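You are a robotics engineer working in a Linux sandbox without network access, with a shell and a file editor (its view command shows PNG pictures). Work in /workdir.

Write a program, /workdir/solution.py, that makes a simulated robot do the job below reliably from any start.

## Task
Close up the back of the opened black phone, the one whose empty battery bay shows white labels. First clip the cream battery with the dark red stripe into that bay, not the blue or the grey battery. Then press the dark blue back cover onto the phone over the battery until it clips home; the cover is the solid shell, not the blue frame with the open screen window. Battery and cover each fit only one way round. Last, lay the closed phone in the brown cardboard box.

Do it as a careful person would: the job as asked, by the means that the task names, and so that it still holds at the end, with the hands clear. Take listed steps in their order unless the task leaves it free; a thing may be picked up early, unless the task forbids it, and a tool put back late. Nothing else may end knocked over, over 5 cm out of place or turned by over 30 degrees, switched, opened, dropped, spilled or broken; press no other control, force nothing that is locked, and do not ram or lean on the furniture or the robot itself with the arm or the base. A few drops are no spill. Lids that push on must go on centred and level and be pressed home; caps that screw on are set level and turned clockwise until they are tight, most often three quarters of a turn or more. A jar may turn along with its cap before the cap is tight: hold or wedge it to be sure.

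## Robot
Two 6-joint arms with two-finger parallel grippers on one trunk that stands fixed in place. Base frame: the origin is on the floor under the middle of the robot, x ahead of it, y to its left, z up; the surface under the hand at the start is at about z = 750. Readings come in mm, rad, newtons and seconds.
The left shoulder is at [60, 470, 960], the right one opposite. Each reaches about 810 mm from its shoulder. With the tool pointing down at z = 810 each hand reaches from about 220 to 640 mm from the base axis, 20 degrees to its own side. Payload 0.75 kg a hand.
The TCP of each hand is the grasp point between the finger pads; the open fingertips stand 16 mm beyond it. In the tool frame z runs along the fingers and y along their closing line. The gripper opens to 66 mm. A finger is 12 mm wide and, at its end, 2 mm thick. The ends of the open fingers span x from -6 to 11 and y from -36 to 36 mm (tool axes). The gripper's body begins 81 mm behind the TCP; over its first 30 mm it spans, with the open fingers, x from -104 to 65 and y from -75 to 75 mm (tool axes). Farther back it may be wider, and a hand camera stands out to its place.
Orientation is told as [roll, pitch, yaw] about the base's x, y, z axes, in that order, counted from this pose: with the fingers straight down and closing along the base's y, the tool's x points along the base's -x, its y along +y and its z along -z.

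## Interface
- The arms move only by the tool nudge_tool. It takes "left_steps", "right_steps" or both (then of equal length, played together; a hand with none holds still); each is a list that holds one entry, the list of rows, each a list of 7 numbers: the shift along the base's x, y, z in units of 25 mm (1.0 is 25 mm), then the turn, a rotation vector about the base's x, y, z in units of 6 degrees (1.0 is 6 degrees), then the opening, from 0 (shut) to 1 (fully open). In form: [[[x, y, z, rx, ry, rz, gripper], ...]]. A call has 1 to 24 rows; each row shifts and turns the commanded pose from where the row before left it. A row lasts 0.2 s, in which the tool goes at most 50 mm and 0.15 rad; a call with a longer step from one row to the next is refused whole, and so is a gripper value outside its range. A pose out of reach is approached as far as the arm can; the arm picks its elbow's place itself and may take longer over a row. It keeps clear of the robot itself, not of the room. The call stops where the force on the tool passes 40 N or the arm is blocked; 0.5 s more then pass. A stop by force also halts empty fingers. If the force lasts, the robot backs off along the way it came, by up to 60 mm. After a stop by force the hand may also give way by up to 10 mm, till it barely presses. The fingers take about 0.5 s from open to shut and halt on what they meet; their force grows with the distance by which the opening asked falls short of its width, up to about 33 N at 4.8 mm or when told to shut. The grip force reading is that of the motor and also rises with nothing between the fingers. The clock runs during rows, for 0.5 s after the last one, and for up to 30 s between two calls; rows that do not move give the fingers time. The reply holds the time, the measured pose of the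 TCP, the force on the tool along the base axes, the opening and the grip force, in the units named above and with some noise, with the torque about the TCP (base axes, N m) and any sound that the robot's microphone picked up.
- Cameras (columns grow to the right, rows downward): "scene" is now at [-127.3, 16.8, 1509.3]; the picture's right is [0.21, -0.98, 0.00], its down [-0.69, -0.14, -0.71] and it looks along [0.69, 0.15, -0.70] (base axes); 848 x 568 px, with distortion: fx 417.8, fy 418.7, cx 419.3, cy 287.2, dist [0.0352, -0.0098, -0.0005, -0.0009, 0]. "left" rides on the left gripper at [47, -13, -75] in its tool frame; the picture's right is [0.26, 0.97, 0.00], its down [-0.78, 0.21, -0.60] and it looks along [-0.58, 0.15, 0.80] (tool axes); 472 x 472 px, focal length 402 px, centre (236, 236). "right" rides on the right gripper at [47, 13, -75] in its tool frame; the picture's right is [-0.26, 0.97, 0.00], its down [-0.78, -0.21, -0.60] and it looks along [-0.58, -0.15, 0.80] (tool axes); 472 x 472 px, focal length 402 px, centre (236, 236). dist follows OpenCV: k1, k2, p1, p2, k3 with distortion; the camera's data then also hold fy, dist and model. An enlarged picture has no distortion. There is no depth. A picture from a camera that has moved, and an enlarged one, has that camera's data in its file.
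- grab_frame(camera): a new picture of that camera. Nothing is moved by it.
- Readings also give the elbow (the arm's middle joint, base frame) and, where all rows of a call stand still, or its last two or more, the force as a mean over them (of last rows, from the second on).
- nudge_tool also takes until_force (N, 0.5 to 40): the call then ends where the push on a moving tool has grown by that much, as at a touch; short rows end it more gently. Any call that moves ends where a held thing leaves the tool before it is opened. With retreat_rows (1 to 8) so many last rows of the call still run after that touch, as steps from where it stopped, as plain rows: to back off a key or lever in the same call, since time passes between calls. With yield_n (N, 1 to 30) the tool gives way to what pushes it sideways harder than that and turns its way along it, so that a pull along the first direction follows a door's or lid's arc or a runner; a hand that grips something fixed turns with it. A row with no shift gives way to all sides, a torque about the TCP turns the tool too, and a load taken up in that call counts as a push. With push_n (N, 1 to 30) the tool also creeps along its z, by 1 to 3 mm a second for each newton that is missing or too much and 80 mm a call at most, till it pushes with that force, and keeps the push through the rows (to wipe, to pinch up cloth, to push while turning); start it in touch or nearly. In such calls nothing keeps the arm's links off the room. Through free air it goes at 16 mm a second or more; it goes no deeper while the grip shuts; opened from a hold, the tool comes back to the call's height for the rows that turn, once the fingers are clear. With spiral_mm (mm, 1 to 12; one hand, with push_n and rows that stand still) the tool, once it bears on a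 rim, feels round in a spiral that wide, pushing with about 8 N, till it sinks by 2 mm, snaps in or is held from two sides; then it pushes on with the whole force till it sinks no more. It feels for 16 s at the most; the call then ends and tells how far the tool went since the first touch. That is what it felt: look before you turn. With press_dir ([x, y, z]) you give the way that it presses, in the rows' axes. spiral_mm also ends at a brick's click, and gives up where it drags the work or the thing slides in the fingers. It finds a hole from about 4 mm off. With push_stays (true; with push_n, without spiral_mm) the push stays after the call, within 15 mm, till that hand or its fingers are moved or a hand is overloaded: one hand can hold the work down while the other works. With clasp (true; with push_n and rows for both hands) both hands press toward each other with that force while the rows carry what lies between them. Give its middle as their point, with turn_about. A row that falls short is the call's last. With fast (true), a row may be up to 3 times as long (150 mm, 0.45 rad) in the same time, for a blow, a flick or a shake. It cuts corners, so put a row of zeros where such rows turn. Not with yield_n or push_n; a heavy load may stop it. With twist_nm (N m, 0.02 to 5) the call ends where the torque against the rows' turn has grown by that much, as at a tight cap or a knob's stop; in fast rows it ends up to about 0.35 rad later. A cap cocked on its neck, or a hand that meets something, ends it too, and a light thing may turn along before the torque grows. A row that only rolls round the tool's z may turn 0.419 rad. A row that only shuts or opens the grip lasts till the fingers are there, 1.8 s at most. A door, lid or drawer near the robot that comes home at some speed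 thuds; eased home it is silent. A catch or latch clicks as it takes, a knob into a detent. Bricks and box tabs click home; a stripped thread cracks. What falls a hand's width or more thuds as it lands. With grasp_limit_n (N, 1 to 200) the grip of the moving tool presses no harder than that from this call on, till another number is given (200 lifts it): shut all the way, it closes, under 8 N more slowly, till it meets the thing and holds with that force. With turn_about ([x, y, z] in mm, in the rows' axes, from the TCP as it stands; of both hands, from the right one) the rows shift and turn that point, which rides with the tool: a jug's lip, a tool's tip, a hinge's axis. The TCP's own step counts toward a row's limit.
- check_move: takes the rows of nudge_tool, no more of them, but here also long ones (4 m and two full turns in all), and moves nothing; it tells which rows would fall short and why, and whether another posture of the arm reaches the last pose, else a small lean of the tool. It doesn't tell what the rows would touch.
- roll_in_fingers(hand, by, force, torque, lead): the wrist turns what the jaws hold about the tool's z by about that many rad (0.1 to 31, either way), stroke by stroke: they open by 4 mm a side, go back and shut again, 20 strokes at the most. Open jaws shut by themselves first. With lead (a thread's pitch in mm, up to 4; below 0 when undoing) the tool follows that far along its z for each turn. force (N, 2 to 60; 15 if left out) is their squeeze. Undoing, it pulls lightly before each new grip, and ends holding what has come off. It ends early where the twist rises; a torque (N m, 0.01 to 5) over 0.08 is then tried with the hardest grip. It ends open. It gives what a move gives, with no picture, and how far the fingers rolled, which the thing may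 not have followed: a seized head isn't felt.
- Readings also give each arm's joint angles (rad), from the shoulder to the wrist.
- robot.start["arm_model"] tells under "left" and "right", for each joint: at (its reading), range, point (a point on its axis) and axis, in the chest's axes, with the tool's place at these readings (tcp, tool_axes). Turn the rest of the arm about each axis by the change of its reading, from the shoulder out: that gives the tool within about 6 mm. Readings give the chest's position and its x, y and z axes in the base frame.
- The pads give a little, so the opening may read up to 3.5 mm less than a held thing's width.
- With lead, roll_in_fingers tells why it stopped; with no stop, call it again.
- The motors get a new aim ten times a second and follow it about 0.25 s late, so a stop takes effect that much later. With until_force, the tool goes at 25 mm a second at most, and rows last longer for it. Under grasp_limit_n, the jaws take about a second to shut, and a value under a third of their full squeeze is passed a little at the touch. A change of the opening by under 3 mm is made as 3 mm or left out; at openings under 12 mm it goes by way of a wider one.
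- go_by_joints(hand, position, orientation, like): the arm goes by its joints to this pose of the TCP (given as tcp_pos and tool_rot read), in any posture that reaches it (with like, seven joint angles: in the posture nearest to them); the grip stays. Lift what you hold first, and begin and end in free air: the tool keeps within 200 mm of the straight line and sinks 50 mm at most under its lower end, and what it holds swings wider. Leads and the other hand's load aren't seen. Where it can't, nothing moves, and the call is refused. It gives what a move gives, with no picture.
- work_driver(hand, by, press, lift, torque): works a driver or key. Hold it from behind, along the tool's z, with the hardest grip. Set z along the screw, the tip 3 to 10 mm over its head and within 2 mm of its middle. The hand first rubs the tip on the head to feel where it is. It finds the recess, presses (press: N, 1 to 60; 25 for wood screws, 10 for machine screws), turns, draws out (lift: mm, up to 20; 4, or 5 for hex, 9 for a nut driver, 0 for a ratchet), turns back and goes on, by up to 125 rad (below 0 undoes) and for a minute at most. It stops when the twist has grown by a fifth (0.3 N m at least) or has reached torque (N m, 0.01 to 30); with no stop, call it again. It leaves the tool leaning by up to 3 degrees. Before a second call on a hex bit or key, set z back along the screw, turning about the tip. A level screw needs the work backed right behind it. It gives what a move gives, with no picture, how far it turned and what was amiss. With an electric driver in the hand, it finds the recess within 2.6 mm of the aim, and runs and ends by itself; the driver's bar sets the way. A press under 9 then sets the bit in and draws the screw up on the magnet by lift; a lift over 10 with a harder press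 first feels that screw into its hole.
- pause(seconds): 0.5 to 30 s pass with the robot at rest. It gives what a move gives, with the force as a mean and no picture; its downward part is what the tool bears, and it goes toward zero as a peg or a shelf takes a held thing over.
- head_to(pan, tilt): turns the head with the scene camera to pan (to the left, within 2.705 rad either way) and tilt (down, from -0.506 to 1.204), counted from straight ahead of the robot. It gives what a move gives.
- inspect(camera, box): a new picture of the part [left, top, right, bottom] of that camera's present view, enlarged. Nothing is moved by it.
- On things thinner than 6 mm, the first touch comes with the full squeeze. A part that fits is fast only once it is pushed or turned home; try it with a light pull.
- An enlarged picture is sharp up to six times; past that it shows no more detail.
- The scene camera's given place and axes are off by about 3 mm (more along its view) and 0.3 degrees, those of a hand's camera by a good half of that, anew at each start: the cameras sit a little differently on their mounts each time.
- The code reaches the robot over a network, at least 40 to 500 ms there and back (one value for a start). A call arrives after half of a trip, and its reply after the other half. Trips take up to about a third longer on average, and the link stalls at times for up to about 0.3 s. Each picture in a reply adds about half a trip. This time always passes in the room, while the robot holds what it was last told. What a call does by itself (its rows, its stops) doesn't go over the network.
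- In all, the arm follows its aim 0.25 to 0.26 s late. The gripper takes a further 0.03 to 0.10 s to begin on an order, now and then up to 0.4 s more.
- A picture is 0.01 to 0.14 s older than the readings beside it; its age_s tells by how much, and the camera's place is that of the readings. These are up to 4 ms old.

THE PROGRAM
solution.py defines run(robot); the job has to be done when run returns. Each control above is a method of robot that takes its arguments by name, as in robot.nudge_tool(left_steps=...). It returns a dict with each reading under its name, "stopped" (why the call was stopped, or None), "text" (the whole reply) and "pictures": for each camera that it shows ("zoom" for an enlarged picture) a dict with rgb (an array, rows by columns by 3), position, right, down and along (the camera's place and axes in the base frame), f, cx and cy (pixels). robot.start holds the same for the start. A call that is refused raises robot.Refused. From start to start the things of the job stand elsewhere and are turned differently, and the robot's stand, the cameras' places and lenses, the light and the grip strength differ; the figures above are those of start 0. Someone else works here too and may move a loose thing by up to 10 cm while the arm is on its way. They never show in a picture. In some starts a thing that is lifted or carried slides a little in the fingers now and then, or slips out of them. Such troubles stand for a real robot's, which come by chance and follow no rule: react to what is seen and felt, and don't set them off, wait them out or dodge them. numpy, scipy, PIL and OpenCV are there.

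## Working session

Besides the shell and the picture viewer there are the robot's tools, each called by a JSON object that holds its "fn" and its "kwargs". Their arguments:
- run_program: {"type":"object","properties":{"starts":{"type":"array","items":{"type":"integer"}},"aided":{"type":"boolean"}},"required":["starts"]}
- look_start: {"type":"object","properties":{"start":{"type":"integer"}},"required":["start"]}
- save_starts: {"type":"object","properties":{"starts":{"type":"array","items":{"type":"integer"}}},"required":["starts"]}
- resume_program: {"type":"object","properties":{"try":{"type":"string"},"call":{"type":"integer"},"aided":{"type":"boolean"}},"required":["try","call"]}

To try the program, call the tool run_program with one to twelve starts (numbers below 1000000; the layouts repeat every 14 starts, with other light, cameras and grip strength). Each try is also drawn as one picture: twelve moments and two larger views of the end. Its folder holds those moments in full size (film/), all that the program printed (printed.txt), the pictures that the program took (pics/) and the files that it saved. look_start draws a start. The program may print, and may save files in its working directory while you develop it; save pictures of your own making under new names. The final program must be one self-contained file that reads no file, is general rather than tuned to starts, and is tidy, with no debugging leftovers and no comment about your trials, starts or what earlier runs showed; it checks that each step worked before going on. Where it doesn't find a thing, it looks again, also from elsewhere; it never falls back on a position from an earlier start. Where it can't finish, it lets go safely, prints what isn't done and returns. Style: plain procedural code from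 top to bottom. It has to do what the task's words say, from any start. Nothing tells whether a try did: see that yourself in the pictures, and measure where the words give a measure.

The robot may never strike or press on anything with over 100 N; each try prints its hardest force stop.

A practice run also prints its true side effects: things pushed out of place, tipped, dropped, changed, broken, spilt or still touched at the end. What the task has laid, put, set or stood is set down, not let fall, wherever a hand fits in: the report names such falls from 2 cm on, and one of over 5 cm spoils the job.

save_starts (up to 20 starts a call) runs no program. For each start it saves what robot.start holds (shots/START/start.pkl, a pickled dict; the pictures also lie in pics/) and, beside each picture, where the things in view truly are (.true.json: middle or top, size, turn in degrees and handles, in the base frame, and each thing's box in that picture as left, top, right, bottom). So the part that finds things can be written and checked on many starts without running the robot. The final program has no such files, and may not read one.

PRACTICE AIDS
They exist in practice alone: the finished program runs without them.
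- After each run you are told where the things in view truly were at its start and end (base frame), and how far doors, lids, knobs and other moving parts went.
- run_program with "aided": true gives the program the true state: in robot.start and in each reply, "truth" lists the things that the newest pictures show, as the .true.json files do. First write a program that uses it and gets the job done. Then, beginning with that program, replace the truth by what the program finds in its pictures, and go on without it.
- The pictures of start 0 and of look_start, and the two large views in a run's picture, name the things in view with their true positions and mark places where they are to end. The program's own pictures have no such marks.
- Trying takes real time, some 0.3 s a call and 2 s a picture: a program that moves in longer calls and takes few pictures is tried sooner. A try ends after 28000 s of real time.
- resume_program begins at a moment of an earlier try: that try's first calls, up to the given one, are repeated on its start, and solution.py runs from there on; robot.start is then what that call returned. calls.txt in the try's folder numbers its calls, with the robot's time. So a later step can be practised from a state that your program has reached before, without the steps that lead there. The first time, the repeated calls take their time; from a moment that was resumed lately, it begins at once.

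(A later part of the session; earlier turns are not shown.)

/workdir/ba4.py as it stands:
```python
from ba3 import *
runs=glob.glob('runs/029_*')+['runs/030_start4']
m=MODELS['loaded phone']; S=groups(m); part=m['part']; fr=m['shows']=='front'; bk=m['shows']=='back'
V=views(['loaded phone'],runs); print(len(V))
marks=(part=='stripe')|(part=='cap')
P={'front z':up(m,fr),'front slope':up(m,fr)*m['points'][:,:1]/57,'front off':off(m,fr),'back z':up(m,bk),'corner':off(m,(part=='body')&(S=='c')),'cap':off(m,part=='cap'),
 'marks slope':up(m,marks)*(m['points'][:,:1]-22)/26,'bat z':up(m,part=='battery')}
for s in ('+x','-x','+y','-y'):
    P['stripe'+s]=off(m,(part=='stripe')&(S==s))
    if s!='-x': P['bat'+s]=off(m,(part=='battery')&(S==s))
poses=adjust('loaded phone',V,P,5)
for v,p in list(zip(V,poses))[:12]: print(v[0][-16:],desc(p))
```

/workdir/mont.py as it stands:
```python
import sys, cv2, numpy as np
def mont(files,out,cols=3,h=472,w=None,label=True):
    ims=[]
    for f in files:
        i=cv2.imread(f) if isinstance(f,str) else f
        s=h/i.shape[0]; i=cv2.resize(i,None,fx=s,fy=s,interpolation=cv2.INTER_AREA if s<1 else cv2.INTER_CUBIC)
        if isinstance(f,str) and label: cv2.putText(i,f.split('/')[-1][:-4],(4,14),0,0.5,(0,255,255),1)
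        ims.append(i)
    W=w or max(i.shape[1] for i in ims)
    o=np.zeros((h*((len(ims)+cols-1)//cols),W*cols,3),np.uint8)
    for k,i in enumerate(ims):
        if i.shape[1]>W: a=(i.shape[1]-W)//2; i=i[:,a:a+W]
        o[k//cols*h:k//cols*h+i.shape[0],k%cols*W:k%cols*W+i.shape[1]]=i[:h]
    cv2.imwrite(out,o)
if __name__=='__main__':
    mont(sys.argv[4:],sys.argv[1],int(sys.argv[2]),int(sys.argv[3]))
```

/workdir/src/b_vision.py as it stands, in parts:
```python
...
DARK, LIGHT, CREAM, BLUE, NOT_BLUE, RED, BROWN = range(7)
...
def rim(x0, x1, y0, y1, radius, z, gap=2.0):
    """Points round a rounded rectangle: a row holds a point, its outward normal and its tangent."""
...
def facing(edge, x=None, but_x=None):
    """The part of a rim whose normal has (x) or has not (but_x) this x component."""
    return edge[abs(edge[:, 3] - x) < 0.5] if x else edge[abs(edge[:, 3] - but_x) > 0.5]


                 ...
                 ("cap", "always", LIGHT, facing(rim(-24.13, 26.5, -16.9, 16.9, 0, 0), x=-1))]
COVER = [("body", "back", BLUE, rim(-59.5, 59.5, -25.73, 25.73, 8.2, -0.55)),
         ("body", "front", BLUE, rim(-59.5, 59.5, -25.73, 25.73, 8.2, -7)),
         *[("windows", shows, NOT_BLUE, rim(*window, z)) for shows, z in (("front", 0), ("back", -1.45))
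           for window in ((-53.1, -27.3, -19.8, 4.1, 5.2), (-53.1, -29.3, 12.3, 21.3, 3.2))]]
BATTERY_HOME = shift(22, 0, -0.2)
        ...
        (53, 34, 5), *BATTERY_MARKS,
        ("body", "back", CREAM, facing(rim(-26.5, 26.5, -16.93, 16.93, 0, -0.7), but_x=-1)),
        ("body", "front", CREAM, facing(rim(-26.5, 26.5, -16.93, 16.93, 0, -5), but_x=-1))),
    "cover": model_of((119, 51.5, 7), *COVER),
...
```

```bash
cd /workdir && cat src/f_job.py mains/common.py mains/full.py build.sh sum.sh show.sh
```

```text
# ---------------------------------------------------------------- the job

WORK_PLACE = shift(285, 0, BENCH) @ turn(z=-90)
BOX_DEPTH = 6.5
# fits: 1 goes into the phone, -1 goes over it. tilt: roll and pitch while a corner is tucked in, with dip to go.
PARTS = {
    "battery": {"phone": "phone", "home": BATTERY_HOME, "fits": 1, "hands": ("right", "left"), "turned": True,
                "depth": 2.8, "tolerance": (3, 2.5, 0.9), "tilt": (10, 11), "dip": 1.3,
                "stops": ((-14, -8, 30), (-9, -5.5, 18), (-6, -4, 10)), "aside": shift(270, -140, BENCH) @ turn(z=-45)},
    "cover": {"phone": "loaded phone", "home": COVER_HOME, "fits": -1, "hands": ("left", "right"), "turned": False,
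              "depth": 5.0, "tolerance": (4, 3, 1.3), "tilt": (8, 3.2), "dip": 0.8,
              "stops": ((-50, -35, 24), (-26, -19, 18), (-9, -8, 11)), "aside": shift(270, 160, BENCH) @ turn(z=-45)},
}


def room_at(name, place):
    """How much room a thing and the open fingers round it would have at place."""
    points = np.vstack([outline(name), apply(grip_at(0, 6), gripper_points(FULL_OPEN))])
    return clearance(apply(place, points), bodies_but(name.split()[-1]))


def free_place(name):
    """A place on the bench with room round it, near the one that suits the thing best."""
    best = shift(z=size_of(name)[2]) @ (PARTS[name]["aside"] if name in PARTS else WORK_PLACE)
    places = [shift(x, y) @ best for x in range(-20, 41, 10) for y in range(-70, 71, 10)]
    return max(places, key=lambda place: min(room_at(name, place), 35) - 0.3 * norm(place[:3, 3] - best[:3, 3]))


def put_in_free_place(name, pose):
    """Move a thing to where both the hands and the head camera get at it well; gives its new pose."""
    place = free_place(name)
    part = PARTS.get(name, {"depth": 6, "hands": ("right", "left"), "tolerance": (5, 3, 2)})
    hand, grip = choose_grip(name, pose, place, part["depth"], part["hands"], (False, True))
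    log("lay out", name, hand, place[:3, 3], grip[:3, 3])
    pick_up(hand, name, pose, grip, part["tolerance"])
    set_down(hand, place)
    pose, _ = look(hand, name, place, span=15)
    remember(name, pose)
    return pose


def tuck_poses(hand, name, phone):
    """Poses of a leaning part in the phone's frame: on its way down, with one corner dipped in, and drawn to both walls.

    The strokes lead away from the shoulder, as the way down does.
    """
    part = PARTS[name]
    ways = np.where(outward(hand, phone) @ phone[:2, :2] < 0, -1, 1)
    sides = ways * part["fits"]
    corner = size_of(name) * [*sides / 2, -1]
    tilt = turn(y=sides[0] * part["tilt"][1]) @ turn(x=-sides[1] * part["tilt"][0])
    return [part["home"] @ shift(*corner + [x * ways[0], y * ways[1], z + part["dip"]]) @ tilt @ shift(*-corner)
            for x, y, z in (*part["stops"], (-3, -3, 0), (-3, 1.5, 0), (1.5, 1.5, 0))]


def rehearse(hand, name, phone, poses, grip):
    """Go the way down to the phone with the empty hand; gives the phone's pose as seen from each stop."""
    model = PARTS[name]["phone"]
    phone = sight(hand, model, phone, before(hand, phone @ poses[0] @ grip, 15))
    sightings = []
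    for pose in poses[:3]:
        move(hand, phone @ pose @ grip, 5)
        phone, _ = look(hand, model, phone)
        sightings.append(phone)
    remember("phone", phone)
    return sightings


def tuck_in(hand, name, poses, sightings):
    """Put the held part in its place on the phone and let go; gives the phone's pose."""
    arm, model = arms[hand], PARTS[name]["phone"]

    def rel(tag):
        p, v = look(hand, "plain phone", phone, KNOWN, 0, (name, arm["held"]), 0) if name == "battery" else (phone, hand_view(hand))
        log(tag, "off plan", desc(inv(phone @ pose) @ v["tool"] @ arm["held"]), "phone moved", desc(inv(phone) @ p), reading(hand, "contact_force"))

    carry(hand, sightings[0] @ poses[0] @ inv(arm["held"]))
    seen, _ = look(hand, model, sightings[0], ON_BENCH, 25, (name, arm["held"]))
    moved = seen @ inv(sightings[0])
    log("moved", desc(inv(sightings[0]) @ seen))
    for pose, sighting in zip(poses[1:3], sightings[1:]):
        move(hand, moved @ sighting @ pose @ inv(arm["held"]), 5)
        in_hand(hand)
        seen, _ = look(hand, "plain phone", moved @ sighting, KNOWN, held=(name, arm["held"]), least=0)
        moved = seen @ inv(sighting)
        log("moved", desc(inv(sighting) @ seen))
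    phone = moved @ sightings[-1]
    for pose in poses[3:]:
        move(hand, phone @ pose @ inv(arm["held"]), 3)
        rel("")
    let_go(hand)
    return phone


def seat_of(hand, name, phone):
    """How a part lies on the phone: the phone's pose, and the part's pose relative to its home."""
    pose, view = look(hand, name, phone @ PARTS[name]["home"], span=10)
    if name == "battery":
        hide(view, apply(pose, corners_of(size_of(name), 1.0)))
        phone, shares = locate(view, "plain phone", phone, [3, 3, 1.5, 0.5, 0.5, 3], 0)
        note(view, "plain phone", phone, shares)
    return phone, inv(phone @ PARTS[name]["home"]) @ pose


def press_home(hand, name, pose):
    """Press on a part that lies in its place on the phone until it is heard to clip in."""
    snaps = world["snaps"]
    set_opening(hand, 14)
    for x in size_of(name)[0] * np.array([0, 0.28, -0.2]):
        grip = grip_at(x, 0, PARTS[name]["turned"])
        move(hand, before(hand, pose @ grip, 18), 10)
        move(hand, before(hand, pose @ grip, 2), 5)
        press(hand, 28)
        rise(hand, 20, 8)
        if world["snaps"] > snaps:
            return
    raise Trouble(f"the {name} does not clip in")


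def fit_part(name):
    part = PARTS[name]
    pose = find(name)
    if "phone" in world["bodies"] and clearance(apply(pose, outline(name)), [world["bodies"]["phone"]]) < 22:
        put_in_free_place(name, pose)
        pose = find(name)
    phone = find(part["phone"])
    if norm(phone[:2, 3] - WORK_PLACE[:2, 3]) > 75 or norm(rotvec(phone @ inv(WORK_PLACE))) > 0.2 or room_at("phone", phone) < 15:
        phone = put_in_free_place(part["phone"], phone)
    hand, grip = choose_grip(name, pose, phone @ part["home"], part["depth"], part["hands"], (part["turned"],))
    park(HANDS[1 - HANDS.index(hand)])
    poses = tuck_poses(hand, name, phone)
    sightings = rehearse(hand, name, phone, poses, grip)
    pick_up(hand, name, pose, grip, part["tolerance"])
    phone = tuck_in(hand, name, poses, sightings)
    phone, seat = seat_of(hand, name, phone)
    log("SEAT", name, desc(seat))
    keep(name + "_tucked", phone=phone, hand=hand)
    if norm(seat[:2, 3]) > (2.2 if name == "battery" else 8) or tilt_of(seat) > (12 if name == "battery" else 6):
        raise SystemExit("not seated")
    press_home(hand, name, level(phone @ part["home"] @ seat))
    set_opening(hand, FULL_OPEN)
    phone, seat = seat_of(hand, name, phone)
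    log("HOME", name, desc(seat))
    forget(name)


def plan_laying(box):
    """The hand, the tool's last pose in the box and the grip's offset that lay the phone there with room all round.

    The tool leans outward to reach that far, and its long block points back over the near wall.
    """
    walls = [body for name, body in world["bodies"].items() if name.startswith("box")]
    grid = np.array(list(itertools.product(range(-32, 33, 8), range(-32, 33, 8), (0, 8, 15))))
    spots = apply(box, grid + [0, 0, -46])
    options = []
    for hand, lean, swing in itertools.product(HANDS, range(10, 44, 3), range(-39, 66, 8)):
        back = -outward(hand, box)
        place = placed([0, 0, 0], box) @ turn(z=np.degrees(np.arctan2(back[1], back[0])) + SIDE[hand] * swing - yaw_of(box))
        tool = place @ grip_at(0, BOX_DEPTH, lean=lean)
        wrists = spots + tool[:3, 3] - 200 * (inv(arms[hand]["skew"]) @ tool)[:3, 2]
        reached = np.flatnonzero(norm(wrists[:, :2] - [60, 470 * SIDE[hand]], axis=1) < 584)
        points = apply(tool, gripper_points(58))
        hand_room = clearance(points[points[:, 2] < 70] + spots[reached, None], walls)
        for offset in (0, 15, 30):
            phone_room = clearance(apply(place @ shift(-offset), outline("closed phone")) + spots[reached, None], walls)
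            costs = (0.6 * lean + 0.15 * offset + grid[reached, 2] + 22 * (swing < 9) + 6 * (hand == "right")
                     + 2.5 * np.maximum(0, 24 - phone_room) + 2.5 * np.maximum(0, 17 - hand_room))
            options += [(cost, hand, shift(*spots[index]) @ tool, offset)
                        for cost, index, clear in zip(costs, reached, (phone_room > 11) & (hand_room > 4)) if clear]
    for _, hand, tool, offset in sorted(options, key=lambda option: option[0]):
        if all(joints_for(hand, shift(z=up) @ tool) is not None for up in (-8, 100)):
            return hand, tool, offset
    raise Trouble("no hand reaches into the box")


def box_phone():
    """Lay the closed phone in the box: its low end meets the floor first, then it turns level between the fingertips."""
    box = find("box")
    phone = find("closed phone")
    hand, tool, offset = plan_laying(box)
    log("laying", hand, desc(inv(box) @ tool @ inv(grip_at(0, BOX_DEPTH))), offset, joints_for(hand, tool).round(3).tolist())
    grips = [grip_at(offset, BOX_DEPTH), grip_at(-offset, BOX_DEPTH, turned=True)]
    grips = [grip for grip in grips if joints_for(hand, phone @ grip) is not None]
    if not grips:
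        raise Trouble(f"the {hand} hand does not reach the closed phone")
    grip = min(grips, key=lambda entry: abs(joints_for(hand, phone @ entry)[5] - joints_for(hand, tool)[5]))
    held = pick_up(hand, "closed phone", phone, grip, (5, 3, 1.6))
    hang = (60 - offset) * np.sin(np.radians(tilt_of(inv(box) @ tool @ held)))
    carry(hand, shift(z=68 + hang) @ tool)
    view = area_view(FAR_AREA)
    hide_arm(view, hand)
    seen, shares = fit(view, "box", box, [10, 10, 1, 0.5, 0.5, 10], (8, 5, 3, 2))
    note(view, "box", seen, shares)
    if merit_of(shares) < 0.6 or norm((inv(box) @ seen)[:2, 3]) > 7 or abs(yaw_of(inv(box) @ seen)) > 5:
        raise Trouble("the box is no longer where it was")
    for height in np.arange(hang + 4, -9, -7):
        move(hand, shift(z=height) @ tool, 10 if height > hang else 4)
        slope = tilt_of(inv(box) @ tool_pose(hand) @ in_hand(hand))
        log("down", round(height), "slope", round(slope, 1), reading(hand, "contact_force"), tool_pose(hand)[:3, 3] - tool[:3, 3], joints_now(hand)[1:3].round(3).tolist())
        if slope < 4:
            break
    pose = tool_pose(hand) @ arms[hand]["held"]
    let_go(hand, 7.5)
    pose, _ = look(hand, "closed phone", pose)
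    log("lies", desc(inv(box) @ pose))
    rise(hand, 75)
    park(hand)


def note(*arguments):
    pass


def log(*arguments):
    pass


def keep(*arguments, **more):
    pass

import sys,pickle,os
def desc(p): return f"{p[:3,3].round(1)} rpy {Rotation.from_matrix(p[:3,:3]).as_euler('xyz',degrees=True).round(1)}"
def sh(s): return ' '.join(f'{k}:{v:.2f}' for k,v in sorted(s.items()))
def extra(r):
    return [l for l in r['text'].split('\n') if not l.startswith(('left_','right_','time','chest','head pan')) and 'joints allow' not in l]
NCALL=[0]
_call=call
def call(name,**a):
    r=_call(name,**a); NCALL[0]+=1
    if name in('nudge_tool','pause') and (extra(r) or r['stopped']): print('   #',NCALL[0],r['time'],r['stopped'],extra(r))
    return r
SHOT=[0]
def shot(view,items,tag=''):
    im=(255*(view['rgb'][...,::-1]/255.)**.75).astype(np.uint8).copy()
    for name,pose in items:
        m=MODELS[name]; s=showing(view,m,pose)
        for a in project(view,apply(pose,m['points'][s])):
            if 0<a[0]<im.shape[1] and 0<a[1]<im.shape[0] and not view['hidden'][int(a[1]),int(a[0])]: cv2.circle(im,(int(a[0]*4-2),int(a[1]*4-2)),3,(0,255,0),-1,cv2.LINE_AA,2)
    cv2.putText(im,f'{SHOT[0]} {tag}',(5,20),0,.6,(0,0,255),2); cv2.imwrite(f'v{SHOT[0]:03d}.jpg',im); SHOT[0]+=1
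def keep(tag,**kw):
    pickle.dump((arms,{k:v for k,v in world.items() if k not in('robot','readings')},world['robot'].start.get('arm_model'),kw),open(f'state_{tag}_{NCALL[0]}.pkl','wb')); print('KEPT',tag,'call',NCALL[0])
def restore(robot,tag):
    import glob; a,w,m,kw=pickle.load(open(glob.glob(f'/workdir/runs/{tag[0]}/state_*_{tag[1]}.pkl')[0],'rb')); NCALL[0]=tag[1]
    for h in HANDS: arms[h].update(a[h])
    world.update(w); world.update(robot=robot,readings=robot.start)
    if 'left_tcp_pos' not in robot.start: call('pause',seconds=.5)
    return kw
def note(view,name,pose,shares,args=None):
    pickle.dump((dict(view,rgb=view['rgb'].astype(np.uint8)),name,pose,args),open(f'w{SHOT[0]:03d}.pkl','wb'))
    print(f'  [{SHOT[0]}] #{NCALL[0]}',name,desc(pose),sh(shares)); shot(view,[(name,pose)],name)
def log(*a): print('  ',*a)
def run(robot):
    sys.stdout=open('out.txt','w',buffering=1); np.set_printoptions(suppress=True,linewidth=250,precision=1)
    try: test(robot)
    except SystemExit as e: print('EXIT',e)
    except Exception:
        import traceback; print('CRASH',traceback.format_exc()[-900:])
def test(robot):
    begin(robot); work(robot)
#!/bin/bash
cd /workdir
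if [ -n "$1" ]; then cat src/[a-y]_*.py mains/common.py "$@" > solution.py; else cat src/[a-z]_*.py > solution.py; fi
python3 -m py_compile solution.py
#!/bin/bash
# summary of the runs with the given number
cd /workdir; for d in runs/$1_*; do echo "== $d"; grep -E "SEAT|HOME|Trouble|Not done|Done|EXIT|CRASH|Error|lies|heard|stopped|out of reach|laying|calibrated .* 0\.[0-8]" $d/out.txt | cut -c1-${2:-150}; done
#!/bin/bash
# show.sh run from to : compact log between two patterns
sed -n "/$2/,/${3:-ZZZZ}/p" runs/$1/out.txt | grep -v KEPT | cut -c1-${4:-170} | sed 's/ rpy / /g; s/\[ */[/g; s/  */ /g; s/:1.00//g'
```

```bash
cd /workdir && cat lib.py && cat ba6.py && cat t_res.py | head -40 && ls runs | tail -30
```

```text
import glob,numpy as np,cv2,pickle,json,time
exec(''.join(open(f).read() for f in sorted(glob.glob('/workdir/src/[a-y]_*.py'))))
from mont import mont
np.set_printoptions(suppress=True,linewidth=200,precision=2)
def draw(view,items,gamma=.8,hidden=False):
    im=(255*(view['rgb'][...,::-1]/255.)**gamma).astype(np.uint8).copy()
    if hidden: im[view['hidden']>0,2]=120
    for name,pose in items:
        m=MODELS[name]; s=showing(view,m,pose)
        for a in project(view,apply(pose,m['points'][s])): cv2.circle(im,(int(a[0]*4-2),int(a[1]*4-2)),3,(0,255,0),-1,cv2.LINE_AA,2)
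    return im
def desc(p): return f"{p[:3,3].round(1)} rpy {Rotation.from_matrix(p[:3,:3]).as_euler('xyz',degrees=True).round(1)}"
def sh(s): return {str(k):round(float(v),2) for k,v in s.items()}
def loadpic(f):
    j=json.load(open(f[:-4]+'.json')); j['rgb']=cv2.imread(f)[...,::-1].copy(); return j
def loadview(run,i):
    d=glob.glob(f'/workdir/runs/{run:03d}_*')[0] if isinstance(run,int) else run
    v,name,pose,args=pickle.load(open(f'{d}/w{i:03d}.pkl','rb')); v['rgb']=v['rgb'].astype(np.float32); return v,name,pose,args
from ba3 import *
runs=['runs/031_start4']
m=MODELS['closed phone']; S=groups(m); part=m['part']; fr=m['shows']=='front'; bk=m['shows']=='back'; body=part=='body'; win=~body
V=views(['closed phone'],runs); print(len(V))
cam=win&(m['points'][:,1]<8); spk=win&~cam
P={'front z':up(m,fr&body),'front off':off(m,fr&body),'back z':up(m,bk&body),'corner':off(m,body&(S=='c')),'len':off(m,body&((S=='+x')|(S=='-x')))+np.array([1,0,0])*np.sign(m['points'][:,:1])*(body&(S=='c'))[:,None],'win back z':up(m,bk&win)}
for s in ('+x','-x','+y','-y','c'):
    P['cam'+s]=off(m,cam&(S==s)); P['spk'+s]=off(m,spk&(S==s))
poses=adjust('closed phone',V,P,5)
for v,p in list(zip(V,poses))[24:36]: print(v[0][-16:],desc(v[3]),desc(p))
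from lib import *
import sys
def resid(view,name,pose,reach=1.5):
    m=MODELS[name]; eye=view['pose'][:3,3]
    P=apply(pose,m['points']); N=m['normals']@pose[:3,:3].T
    planes,inv_,found=find_edges(view,P,m['tangents']@pose[:3,:3].T,N,m['tint'],reach)
    ok=found&showing(view,m,pose)
    d=-np.sum(planes*(P-eye),1)/np.sum(planes*N,1)   # outward shift needed
    out={}
    for part in sorted(set(m['part'])):
        for side,n in (('+x',(1,0)),('-x',(-1,0)),('+y',(0,1)),('-y',(0,-1))):
            k=ok&(m['part']==part)&(m['normals'][:,:2]@n>.99)
            if k.sum()>2: out[part[:4]+side]=np.median(d[k])
    return out
if __name__=='__main__':
  for run,ids in (('runs/029_start1',(39,40,41,42)),('runs/029_start11',(37,38,39,40)),('runs/029_start4',(39,40,41,42))):
    for i in ids:
        v,name,pose,args=loadview(run,i)
        p,s=locate(v,'plain phone',pose,NEAR_BY,0)
        print(i,'was',desc(pose),'plain',desc(p),sh(s))
        print('     ',' '.join(f'{k}:{x:.2f}' for k,x in resid(v,'loaded phone',p).items()))
011_start2
012_start14
012_start15
012_start16
012_start17
012_start18
012_start19
012_start20
013_start3
014_start3
015_start3
016_start3
017_start3
018_start17
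019_start17
020_start17
021_start17
022_start17
023_start14
024_start14
025_start0
026_start14
027_start14
028_start14
029_start1
029_start11
029_start13
029_start4
030_start4
031_start4
```

```bash
cd /workdir && ./show.sh 029_start4 "STEP press" "STEP lay"
```

```text
 STEP press the back cover home
 [37] #94 cover [350.6 151.1 795.8] [1. 0.2 0.2] body:0.99 windows:0.99
 [38] #95 loaded phone [290.9 6.7 766.4] [0.1 0.3 -87.7] battery body cap stripe:0.91
 [39] #98 loaded phone [288.1 0.6 766.8] [-3.6 -4.2 -80.2] battery:0.99 body:0.90 cap:0.94 stripe:0.91
 [40] #100 loaded phone [283.3 0.3 765.1] [-0.1 0.6 -87.3] battery:0.83 body:0.91 cap stripe:0.60
 [41] #102 loaded phone [283.9 -0.4 764. ] [0.1 0.4 -87.5] battery:0.67 body:0.93 cap:0.47 stripe:0.91
 [42] #104 loaded phone [284.3 -1.7 762.7] [2.3 0.4 -87.2] battery:0.81 body:0.65 cap stripe
 [43] #108 cover [352.2 146.8 788.2] [1.1 -2.9 0.7] body:0.96 windows
 [44] #110 cover [350.3 146.1 786.6] [1.1 -2.9 0.9] body:0.92 windows
 [45] #112 cover [349.6 145.6 786.7] [1.3 -3. 0.9] body:0.93 windows
 [46] #114 cover [348.9 145.3 786.6] [1.4 -3.1 0.9] body:0.94 windows
 miss [0.7 0.6 -0.1]
 [47] #117 cover [348.5 145.8 801. ] [1.9 -2.9 1. ] body:0.78 windows
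 lifts [12 12 8 8 8 8 8 8 0 0 0 0 0 0]
 [48] #119 cover [247.6 49.7 799.4] [6.1 -2.4 -87.6] body:0.98 windows
 [49] #120 loaded phone [284.5 -0.1 765. ] [-0.1 0.7 -87.2] body
 moved [0.4 1.2 -0.1] [-0. 0.1 0.2]
 [50] #122 cover [262.4 27.1 790.1] [7.7 -2.4 -87.7] body:0.94 windows
 [51] #123 plain phone [285.1 -0.8 763.8] [0.1 0.4 -87.3] body:0.00
 moved [0.4 1.2 -0.1] [-0. 0.1 0.2]
 [52] #125 cover [274.8 7.4 780.6] [10.4 -2.6 -87.2] body windows:0.97
 [53] #126 plain phone [285.5 -2. 762.6] [2.3 0.4 -87. ] body:0.00
 moved [0.4 1.2 -0.2] [-0. 0.1 0.1]
 off plan [-0.4 0.3 -0.3] [-0.1 -0.2 0.1] phone moved [-0. 0. 0.] [0. 0. 0.] [-7.1 16.4 5.5]
 off plan [0.7 0.9 0.4] [-0. -0.5 0.1] phone moved [-0. 0. 0.] [0. 0. 0.] [-8.6 18. 3.2]
 off plan [-0.5 -0.5 0.4] [-0.2 0.1 -0.1] phone moved [-0. 0. 0.] [0. 0. 0.] [-5.8 17.7 3.5]
 [54] #135 cover [288.7 -2.4 765. ] [1.5 0.6 -87.2] body windows
 SEAT cover [0.6 3.2 0.7] [-0.7 0.1 -0.1]
 press [-2.7 5.9 4.1] [288.9 -5.6 780.3]
 press [4.8 -7.3 10.1] [289. -5.6 780.1]
 press [-3.4 6. 11.4] [288.9 -5.5 780. ]
 # 142 208.6 None ['heard: snap']
 press [0.6 -0.8 14.9] [288.6 -5.5 780. ]
 [55] #146 cover [290. -2.6 765.9] [2. 1.9 -86.7] body windows
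 HOME cover [0.8 4.6 1.6] [-0.3 1.5 0.3]
 STEP lay the phone in the box
```

```bash
cd /workdir && cp -r src tmp/src_ctx4 && cat ba3.py | head -60 && timeout 500 python3 ba6.py 2>&1 | tail -22
```

```text
# joint adjustment of edge groups (offset along normal, height) over dumped hand views
from lib import *
import sys
from scipy.optimize import least_squares
def views(name,runs):
    out=[]
    for d in runs:
        for f in sorted(glob.glob(d+'/w*.pkl')):
            v,n,pose,args=pickle.load(open(f,'rb'))
            if n in name and 'tool' in v and v['hidden'].mean()<110:
                v['rgb']=v['rgb'].astype(np.float32); out.append((f,v,n,pose))
    return out
def groups(m):
    n=m['normals']; side=np.select([n[:,0]>.99,n[:,0]<-.99,n[:,1]>.99,n[:,1]<-.99],['+x','-x','+y','-y'],'c')
    return side
def measure(v,m,pose,reach):
    P=apply(pose,m['points'])
    planes,_,found=find_edges(v,P,m['tangents']@pose[:3,:3].T,m['normals']@pose[:3,:3].T,m['tint'],reach)
    return planes,found&showing(v,m,pose)
def adjust(name,V,params,iters=4):
    """params: dict label -> (N,3) displacement field of the model's points"""
    m=MODELS[name]; base=m['points'].copy(); keys=list(params); D=np.array([params[k] for k in keys]); x=np.zeros(len(keys))
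    poses=[v[3] for v in V]
    for it in range(iters):
        reach=[1.5,1.2,.8,.6,.5,.5][it]
        obs=[measure(v[1],m,p,reach) for v,p in zip(V,poses)]
        for inner in range(4):
            H=np.eye(len(keys))*1e-2; g=-1e-2*x; per=[]; allr=[]
            for (f,v,n,_),p,(pl,ok) in zip(V,poses,obs):
                P=apply(p,m['points']); r=np.sum(pl*(P-v['pose'][:3,3]),1); w=ok/(1+(r/(reach/4))**2)
                Jp=np.c_[pl,np.cross(P-p[:3,3],pl)]; Jx=np.einsum('knc,nc->nk',D@p[:3,:3].T,pl)
                A=Jp.T*w@Jp+np.diag([1e-3]*3+[1]*3); B=Jp.T*w@Jx; a=-Jp.T@(w*r); Ai=inv(A)
                H+=Jx.T*w@Jx-B.T@Ai@B; g+=-Jx.T@(w*r)-B.T@Ai@a; per.append((Ai,B,a)); allr+=list(r[ok])
            dx=np.linalg.solve(H,g); x+=dx; m['points']=base+np.einsum('k,knc->nc',x,D)
            for i,(Ai,B,a) in enumerate(per):
                s=Ai@(a-B@dx); poses[i]=placed(poses[i][:3,3]+s[:3],spin(s[3:])@poses[i])
        print('iter',it,'mad',np.median(np.abs(allr)).round(3))
    sd=np.sqrt(np.diag(inv(H)))*.3
    print(' '.join(f'{k}:{a:+.2f}({s:.2f})' for k,a,s in zip(keys,x,sd)))
    return poses
def off(m,mask): return m['normals']*mask[:,None]
def up(m,mask): return np.array([0,0,1.])*mask[:,None]
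if __name__=='__main__':
    runs=glob.glob('runs/029_*')
    m=MODELS['phone']; S=groups(m); part=m['part']; fr=m['shows']=='front'; bk=m['shows']=='back'
    V=views(['phone'],runs); print(len(V),[int((inv(v[3])@v[1]['pose'])[0,3]) for v in V])
    P={'front z':up(m,fr),'front slope':up(m,fr)*m['points'][:,:1]/57,'front off':off(m,fr),'corner':off(m,(part=='body')&(S=='c')),'label z':up(m,(part=='label')|(part=='plates'))}
    for p in ('bay','label','plates'):
        for s in ('+x','-x'): P[p+s]=off(m,(part==p)&(S==s))
        P[p+' y']=off(m,(part==p)&((S=='+y')|(S=='-y')))
    adjust('phone',V,P,5)
    m=MODELS['battery']; S=groups(m); part=m['part']; fr=m['shows']=='front'; bk=m['shows']=='back'
    V=views(['battery'],runs); print(len(V))
    P={'front z':up(m,fr),'back z':up(m,bk),'body+x':off(m,(part=='body')&(S=='+x')),'cap':off(m,part=='cap')}
    for s in ('+x','-x','+y','-y'): P['stripe'+s]=off(m,(part=='stripe')&(S==s))
    adjust('battery',V,P,5)
48
iter 0 mad 0.047
iter 1 mad 0.046
iter 2 mad 0.043
iter 3 mad 0.04
iter 4 mad 0.038
front z:-0.71(0.16) front off:-0.13(0.04) back z:+1.00(0.08) corner:+0.00(0.02) len:-0.24(0.03) win back z:+0.79(0.09) cam+x:+0.10(0.03) spk+x:+0.09(0.06) cam-x:-0.17(0.04) spk-x:-0.19(0.08) cam+y:-0.23(0.02) spk+y:+0.04(0.03) cam-y:-0.02(0.03) spk-y:-0.22(0.03) camc:-0.13(0.02) spkc:-0.08(0.03)
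_start4/w026.pkl [296.1   3.  762.2] rpy [  0.2   1.5 -87.6] [296.1   3.  761.3] rpy [  0.3   1.3 -87.6]
_start4/w027.pkl [293.9   3.7 758.5] rpy [ -0.5  -3.4 -87.3] [293.9   3.2 757.3] rpy [ -0.9  -3.2 -87.3]
_start4/w028.pkl [295.1   2.6 762.4] rpy [  0.4   0.9 -87.6] [295.1   2.6 761.4] rpy [  0.4   0.9 -87.6]
_start4/w029.pkl [295.6   2.8 762. ] rpy [  1.2   1.1 -87.2] [295.5   2.9 761.6] rpy [  0.7   1.1 -87.3]
_start4/w030.pkl [293.8   3.  757.9] rpy [ -1.   -3.3 -87.7] [293.8   2.9 756.8] rpy [ -1.4  -3.7 -87.8]
_start4/w031.pkl [294.9   3.1 762.7] rpy [  0.9   0.7 -87.1] [295.1   3.2 761.9] rpy [  0.    0.6 -87.2]
_start4/w032.pkl [295.2   2.7 761.5] rpy [  1.6   0.6 -87.2] [295.3   2.8 760.9] rpy [  0.2   0.4 -87.3]
_start4/w033.pkl [293.9   1.7 760.2] rpy [  0.6   0.9 -87.3] [293.8   1.8 759.7] rpy [  0.5   0.7 -87.3]
_start4/w034.pkl [293.7   3.2 762.8] rpy [  1.3   0.4 -87.2] [294.2   3.4 761.9] rpy [ -0.    0.4 -87.1]
_start4/w035.pkl [295.1   2.7 760.9] rpy [  1.8  -0.2 -87.5] [295.2   2.6 760.5] rpy [  0.4  -0.1 -87.4]
_start4/w036.pkl [294.1   1.5 761.5] rpy [ -0.2   0.8 -87.4] [294.1   1.7 760.8] rpy [ -0.6   0.7 -87.5]
_start4/w037.pkl [293.    3.3 761.5] rpy [  1.3  -0.3 -87.4] [293.2   3.1 760.8] rpy [ -0.1  -0.  -87.2]
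```

```bash
cd /workdir && cat ba5.py && timeout 500 python3 ba5.py 2>&1 | tail -12; cat shots/0/pics/*scene*.true.json 2>/dev/null | head -c 1500; ls shots
```

```text
from ba3 import *
runs=glob.glob('runs/029_*')
m=MODELS['battery']; S=groups(m); part=m['part']; fr=m['shows']=='front'; bk=m['shows']=='back'
V=views(['battery'],runs); V=[v for v in V if v[3][2,3]>765 or v[3][2,3]<757]; print(len(V),[tuple((inv(v[3])@v[1]['pose'])[:2,3].round().astype(int).tolist()) for v in V][::3])
P={'front z':up(m,fr),'back z':up(m,bk),'body+x':off(m,(part=='body')&(S=='+x')),'body+y':off(m,(part=='body')&(S=='+y')),'body-y':off(m,(part=='body')&(S=='-y'))}
poses=adjust('battery',V,P,5)
for v,p in list(zip(V,poses)):
    if v[3][2,3]<757: print(v[0][-16:],desc(v[3]),desc(p))
start13/w044.pkl [ 269.4 -143.2  754.3] rpy [  0.6  -1.7 -45.4] [ 269.7 -143.8  755.7] rpy [  0.5  -1.9 -45.5]
start13/w045.pkl [ 269.  -143.4  754.2] rpy [  0.4  -1.7 -45.4] [ 269.4 -143.9  755.4] rpy [  0.2  -1.9 -45.4]
start13/w046.pkl [ 268.8 -143.4  754.2] rpy [  0.3  -1.6 -45.4] [ 269.1 -143.9  755.3] rpy [  0.2  -1.9 -45.4]
start13/w049.pkl [264.1 -60.8 754.3] rpy [  0.8  -1.7 -67.4] [264.3 -61.6 755.7] rpy [  0.4  -1.7 -67.4]
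start13/w050.pkl [264.1 -61.1 754.1] rpy [  0.9  -1.7 -67.5] [264.2 -61.8 755.4] rpy [  0.6  -1.8 -67.5]
start13/w051.pkl [263.9 -61.  754.1] rpy [  0.9  -1.6 -67.5] [264.1 -61.7 755.3] rpy [  0.6  -1.8 -67.5]
start13/w052.pkl [263.8 -60.9 754.1] rpy [  0.9  -1.4 -67.5] [263.9 -61.5 755.2] rpy [  0.8  -1.7 -67.5]
start13/w055.pkl [ 270.5 -140.4  754.4] rpy [  0.4  -1.8 -44.9] [ 270.8 -140.8  755.6] rpy [  0.2  -2.  -44.9]
start13/w062.pkl [ 271.4 -140.   754. ] rpy [  0.6  -1.8 -45. ] [ 271.8 -140.6  755.6] rpy [  0.5  -1.9 -45. ]
start13/w063.pkl [ 270.9 -140.5  754.1] rpy [  0.6  -1.7 -45. ] [ 271.2 -141.1  755.6] rpy [  0.3  -2.1 -45. ]
start13/w064.pkl [ 270.6 -140.5  754.3] rpy [  0.4  -1.7 -44.9] [ 271.  -141.   755.5] rpy [  0.3  -1.9 -45. ]
start13/w065.pkl [ 270.5 -140.4  754.3] rpy [  0.4  -1.6 -45. ] [ 270.9 -140.9  755.4] rpy [  0.2  -1.9 -45. ]
{"time_s": 0.0, "things": [{"name": "opened keypad phone", "centre": [353.0, 26.0, 756.0], "size": [47.0, 114.0, 10.0], "yaw": 151.0, "tilt": 1, "foot_top_z": [750.0, 761.0], "box": [435, 361, 491, 408]}, {"name": "box for repaired phones", "top": [549.0, 42.0, 752.0], "size": [190.0, 160.0], "yaw": -176.0}, {"name": "phone back cover", "centre": [350.0, 150.0, 781.0], "size": [52.0, 119.0, 7.0], "yaw": 90.0, "tilt": 0, "foot_top_z": [777.0, 784.0], "box": [385, 342, 421, 395]}, {"name": "cream phone battery", "centre": [350.0, -100.0, 788.0], "size": [34.0, 53.0, 5.0], "yaw": 90.0, "tilt": 0, "foot_top_z": [785.0, 790.0], "box": [518, 374, 537, 401]}, {"name": "solder wire spool", "centre": [366.0, 150.0, 763.0], "size": [57.0, 88.0, 27.0], "yaw": 90.0, "tilt": 0, "foot_top_z": [750.0, 777.0], "box": [390, 365, 418, 387]}, {"name": "hot air heat knob", "centre": [419.0, -252.0, 808.0], "handles": [[418.0, -252.0, 808.0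]], "moves": "turns", "axis": [1.0, 0.0, 0.0], "pivot": [427.0, -252.0, 808.0], "now": -0.0, "shut_open": [-120.0, 120.0], "box": [602, 359, 614, 372]}, {"name": "small transformer", "centre": [354.0, -101.0, 767.0], "size": [31.0, 53.0, 35.0], "yaw": 90.0, "tilt": 0, "foot_top_z": [750.0, 785.0], "box": [515, 385, 533, 407]}, {"name": "hot air station plug", "centre": [460.0, 350.0, 783.0], "size": [36.0, 40.0, 43.0], "yaw": 90.0, "tilt": 0, "foot_top_z": [761.0, 804.0], "box": [319, 298, 340, 320]}, {"name": "hot air switch", "centre": [424.0, -295.0, 807.0],0
1
10
11
12
13
2
3
4
5
6
7
8
9
```

```bash
cd /workdir && timeout 500 python3 ba5.py 2>&1 | grep -E "front z|iter 4"; python3 - <<'E'
import re
s=open('src/b_vision.py').read()
s=s.replace('''COVER = [("body", "back", BLUE, rim(-59.5, 59.5, -25.73, 25.73, 8.2, -0.55)),
         ("body", "front", BLUE, rim(-59.5, 59.5, -25.73, 25.73, 8.2, -7)),
         *[("windows", shows, NOT_BLUE, rim(*window, z)) for shows, z in (("front", 0), ("back", -1.45))
           for window in ((-53.1, -27.3, -19.8, 4.1, 5.2), (-53.1, -29.3, 12.3, 21.3, 3.2))]]''',
'''COVER = [("body", "back", BLUE, rim(-59.26, 59.26, -25.73, 25.73, 8.2, 0.45)),
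         ("body", "front", BLUE, rim(-59.13, 59.13, -25.6, 25.6, 8.1, -7.7)),
         *[("windows", shows, NOT_BLUE, rim(*window, z)) for shows, z in (("front", 0), ("back", -0.65))
           for window in ((-52.93, -27.2, -19.78, 3.87, 5.3), (-52.91, -29.21, 12.52, 21.34, 3.2))]]''')
s=s.replace('''facing(rim(-26.5, 26.5, -16.93, 16.93, 0, -0.7), but_x=-1)''','''facing(rim(-26.5, 26.26, -16.83, 16.93, 0, -1.5), but_x=-1)''')
s=s.replace('''facing(rim(-26.5, 26.5, -16.93, 16.93, 0, -5), but_x=-1)''','''facing(rim(-26.5, 26.26, -16.83, 16.93, 0, -3.9), but_x=-1)''')
open('src/b_vision.py','w').write(s)
E
python3 ba6.py 2>&1 | grep "front z"; python3 ba5.py | grep "front z"; python3 ba4.py 2>&1 | tail -3 | cut -c1-400
```

```text
iter 4 mad 0.039
front z:+1.09(0.49) back z:-0.81(0.62) body+x:-0.24(0.10) body+y:+0.01(0.21) body-y:-0.10(0.02)
front z:-0.06(0.16) front off:-0.04(0.04) back z:+0.01(0.07) corner:+0.01(0.02) len:-0.08(0.03) win back z:+0.00(0.08) cam+x:+0.09(0.03) spk+x:+0.10(0.06) cam-x:-0.09(0.04) spk-x:-0.10(0.07) cam+y:-0.00(0.02) spk+y:+0.00(0.03) cam-y:+0.01(0.03) spk-y:-0.01(0.03) camc:+0.03(0.02) spkc:-0.02(0.02)
front z:+0.04(0.50) back z:-0.08(0.62) body+x:+0.01(0.10) body+y:+0.04(0.21) body-y:+0.01(0.02)
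start11/w038.pkl [286.5   1.2 764.9] rpy [  0.7  -0.5 -90.3]
start11/w039.pkl [286.5   1.1 763.9] rpy [  0.7  -0.6 -90.4]
start11/w040.pkl [286.    0.8 763. ] rpy [  1.7  -0.8 -90.4]
```

```bash
cd /workdir && python3 shots.py runs/029_start4 39 40 41 42 48 50 52 54 55 && cat shots.py | head -20
```

```text
import sys,glob
from mont import mont
d=sys.argv[1] if sys.argv[1]!='-' else sorted(glob.glob('runs/*'))[-1]
fs=sorted(glob.glob(d+'/v*.jpg'))
if len(sys.argv)>2: fs=[fs[int(i)] for i in sys.argv[2:]]
mont(fs,'tmp/a.png',min(4,len(fs)) if len(fs)!=6 else 3,350 if len(fs)>6 else 420)
```

View /workdir/tmp/a.png

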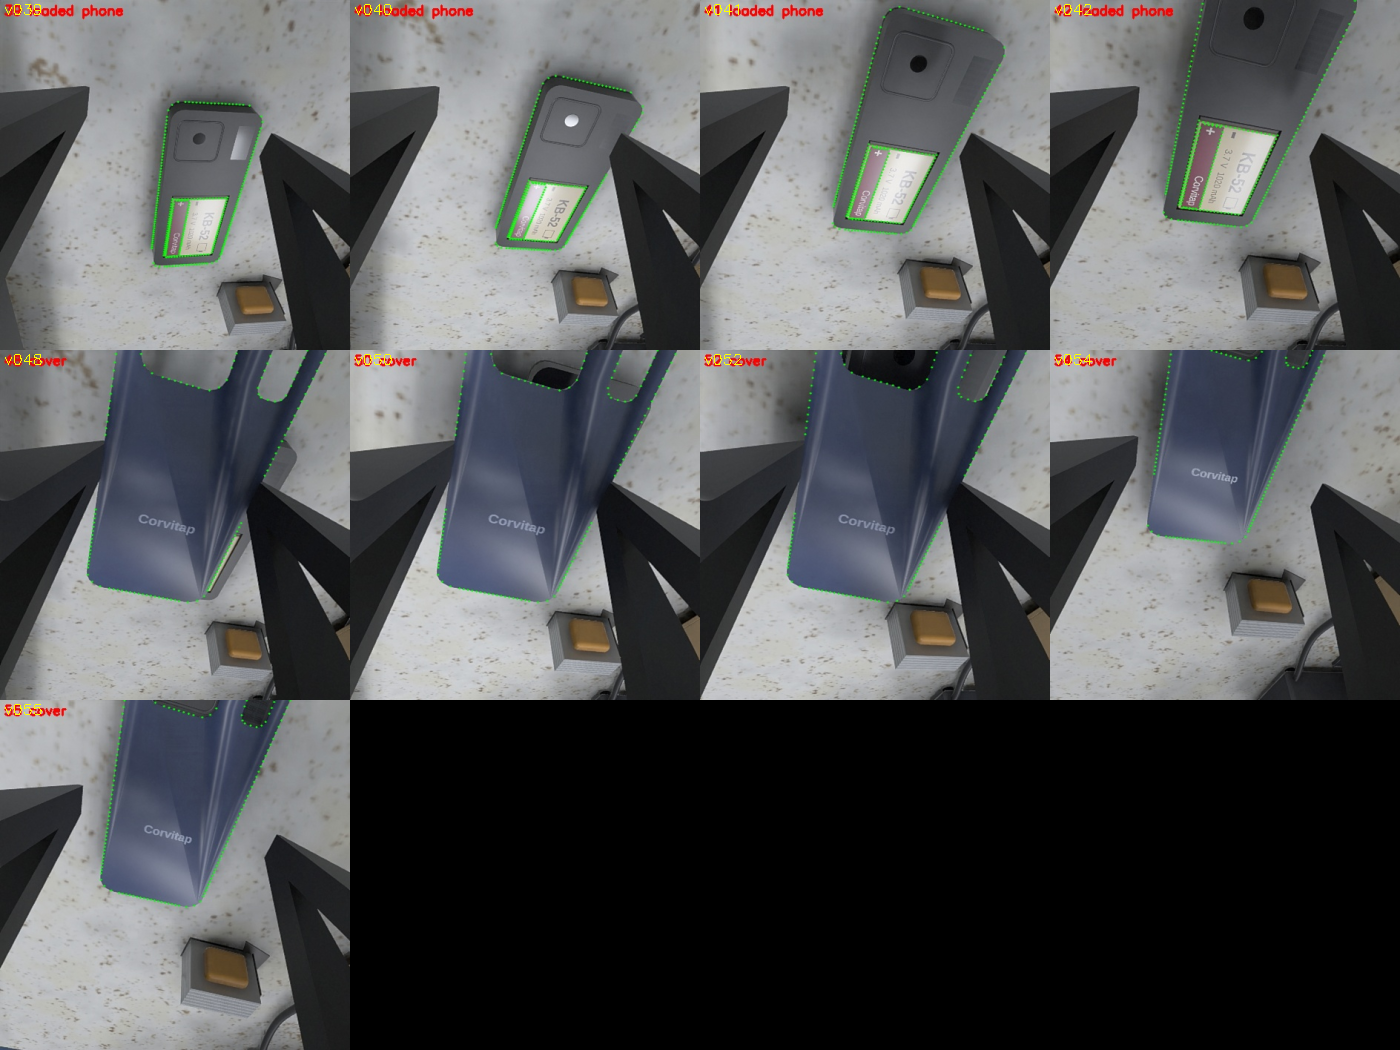

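```bash
cd /workdir && ls runs/029_start13/pics | head -5; python3 - <<'E'
from lib import *
import json
for s in range(14):
    j=json.load(open(glob.glob(f'shots/{s}/pics/*scene*.true.json')[0]))
    near=[(t['name'][:14],[int(v) for v in (t.get('centre') or t.get('top'))[:2]]) for t in j['things'] if (t.get('centre') or t.get('top'))[0]<440 and abs((t.get('centre') or t.get('top'))[1])<330 and 'hot air' not in t['name']]
    print(s,near)
E
python3 - <<'E'
import cv2,glob
fs=sorted(glob.glob('/workdir/runs/029_start13/pics/*.png'))
print(fs[:6])
E
```

```text
000_left.json
000_left.png
000_right.json
000_right.png
000_scene.json
0 [('opened keypad ', [353, 26]), ('phone back cov', [350, 150]), ('cream phone ba', [350, -100]), ('solder wire sp', [366, 150]), ('small transfor', [354, -101])]
1 [('opened keypad ', [285, 116]), ('cream phone ba', [400, -50]), ('small transfor', [405, -50]), ('phone back cov', [400, 200]), ('solder wire sp', [415, 200])]
2 [('opened keypad ', [311, -18]), ('phone back cov', [350, 150]), ('solder wire sp', [366, 150]), ('cream phone ba', [350, -100]), ('small transfor', [354, -101])]
3 [('opened keypad ', [313, 17]), ('phone back cov', [350, 150]), ('cream phone ba', [350, -100]), ('solder wire sp', [366, 150]), ('small transfor', [354, -101])]
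4 [('opened keypad ', [313, 2]), ('cream phone ba', [350, -100]), ('phone back cov', [350, 150]), ('small transfor', [354, -101]), ('solder wire sp', [366, 150])]
5 [('opened keypad ', [358, -4]), ('cream phone ba', [350, -150]), ('small transfor', [355, -150]), ('phone back cov', [350, 100]), ('solder wire sp', [366, 100])]
6 [('opened keypad ', [278, 25]), ('phone back cov', [350, 150]), ('solder wire sp', [366, 150]), ('cream phone ba', [350, -100]), ('small transfor', [354, -101])]
7 [('opened keypad ', [319, 0]), ('phone back cov', [350, 150]), ('solder wire sp', [366, 150]), ('cream phone ba', [350, -100]), ('small transfor', [354, -101])]
8 [('opened keypad ', [268, -12]), ('phone back cov', [350, 100]), ('solder wire sp', [366, 100]), ('cream phone ba', [350, -150]), ('small transfor', [354, -151])]
9 [('opened keypad ', [287, 9]), ('phone back cov', [350, 150]), ('solder wire sp', [366, 150]), ('cream phone ba', [350, -100]), ('small transfor', [354, -101])]
10 [('opened keypad ', [263, 4]), ('cream phone ba', [350, -100]), ('phone back cov', [350, 150]), ('small transfor', [355, -100]), ('solder wire sp', [365, 150])]
11 [('opened keypad ', [358, -21]), ('phone back cov', [400, 100]), ('solder wire sp', [416, 100]), ('cream phone ba', [400, -150]), ('small transfor', [404, -151])]
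12 [('opened keypad ', [297, 64]), ('phone back cov', [350, 150]), ('solder wire sp', [366, 150]), ('cream phone ba', [350, -100]), ('small transfor', [354, -101])]
13 [('opened keypad ', [330, 14]), ('phone back cov', [350, 200]), ('solder wire sp', [366, 200]), ('cream phone ba', [350, -50]), ('small transfor', [354, -51])]
['/workdir/runs/029_start13/pics/000_left.png', '/workdir/runs/029_start13/pics/000_right.png', '/workdir/runs/029_start13/pics/000_scene.png', '/workdir/runs/029_start13/pics/005_scene.png', '/workdir/runs/029_start13/pics/006_left.png', '/workdir/runs/029_start13/pics/007_right.png']
```

```bash
cd /workdir && ls runs/029_start13/pics | sed -n 6,24p | tr '\n' ' '; python3 - <<'E'
import cv2,numpy as np
a=cv2.imread('/workdir/runs/029_start13/pics/005_scene.png'); b=cv2.imread('/workdir/runs/029_start1/pics/005_scene.png')
cv2.imwrite('/workdir/tmp/a.png',np.hstack([cv2.resize(x[100:400,230:640],None,fx=1.8,fy=1.8,interpolation=cv2.INTER_CUBIC) for x in (a,b)]))
E
```

```text
000_scene.png 005_scene.json 005_scene.png 006_left.json 006_left.png 007_right.json 007_right.png 008_zoom.json 008_zoom.png 009_zoom.json 009_zoom.png 010_zoom.json 010_zoom.png 011_zoom.json 011_zoom.png 012_zoom.json 012_zoom.png 018_right.json 018_right.png 
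```

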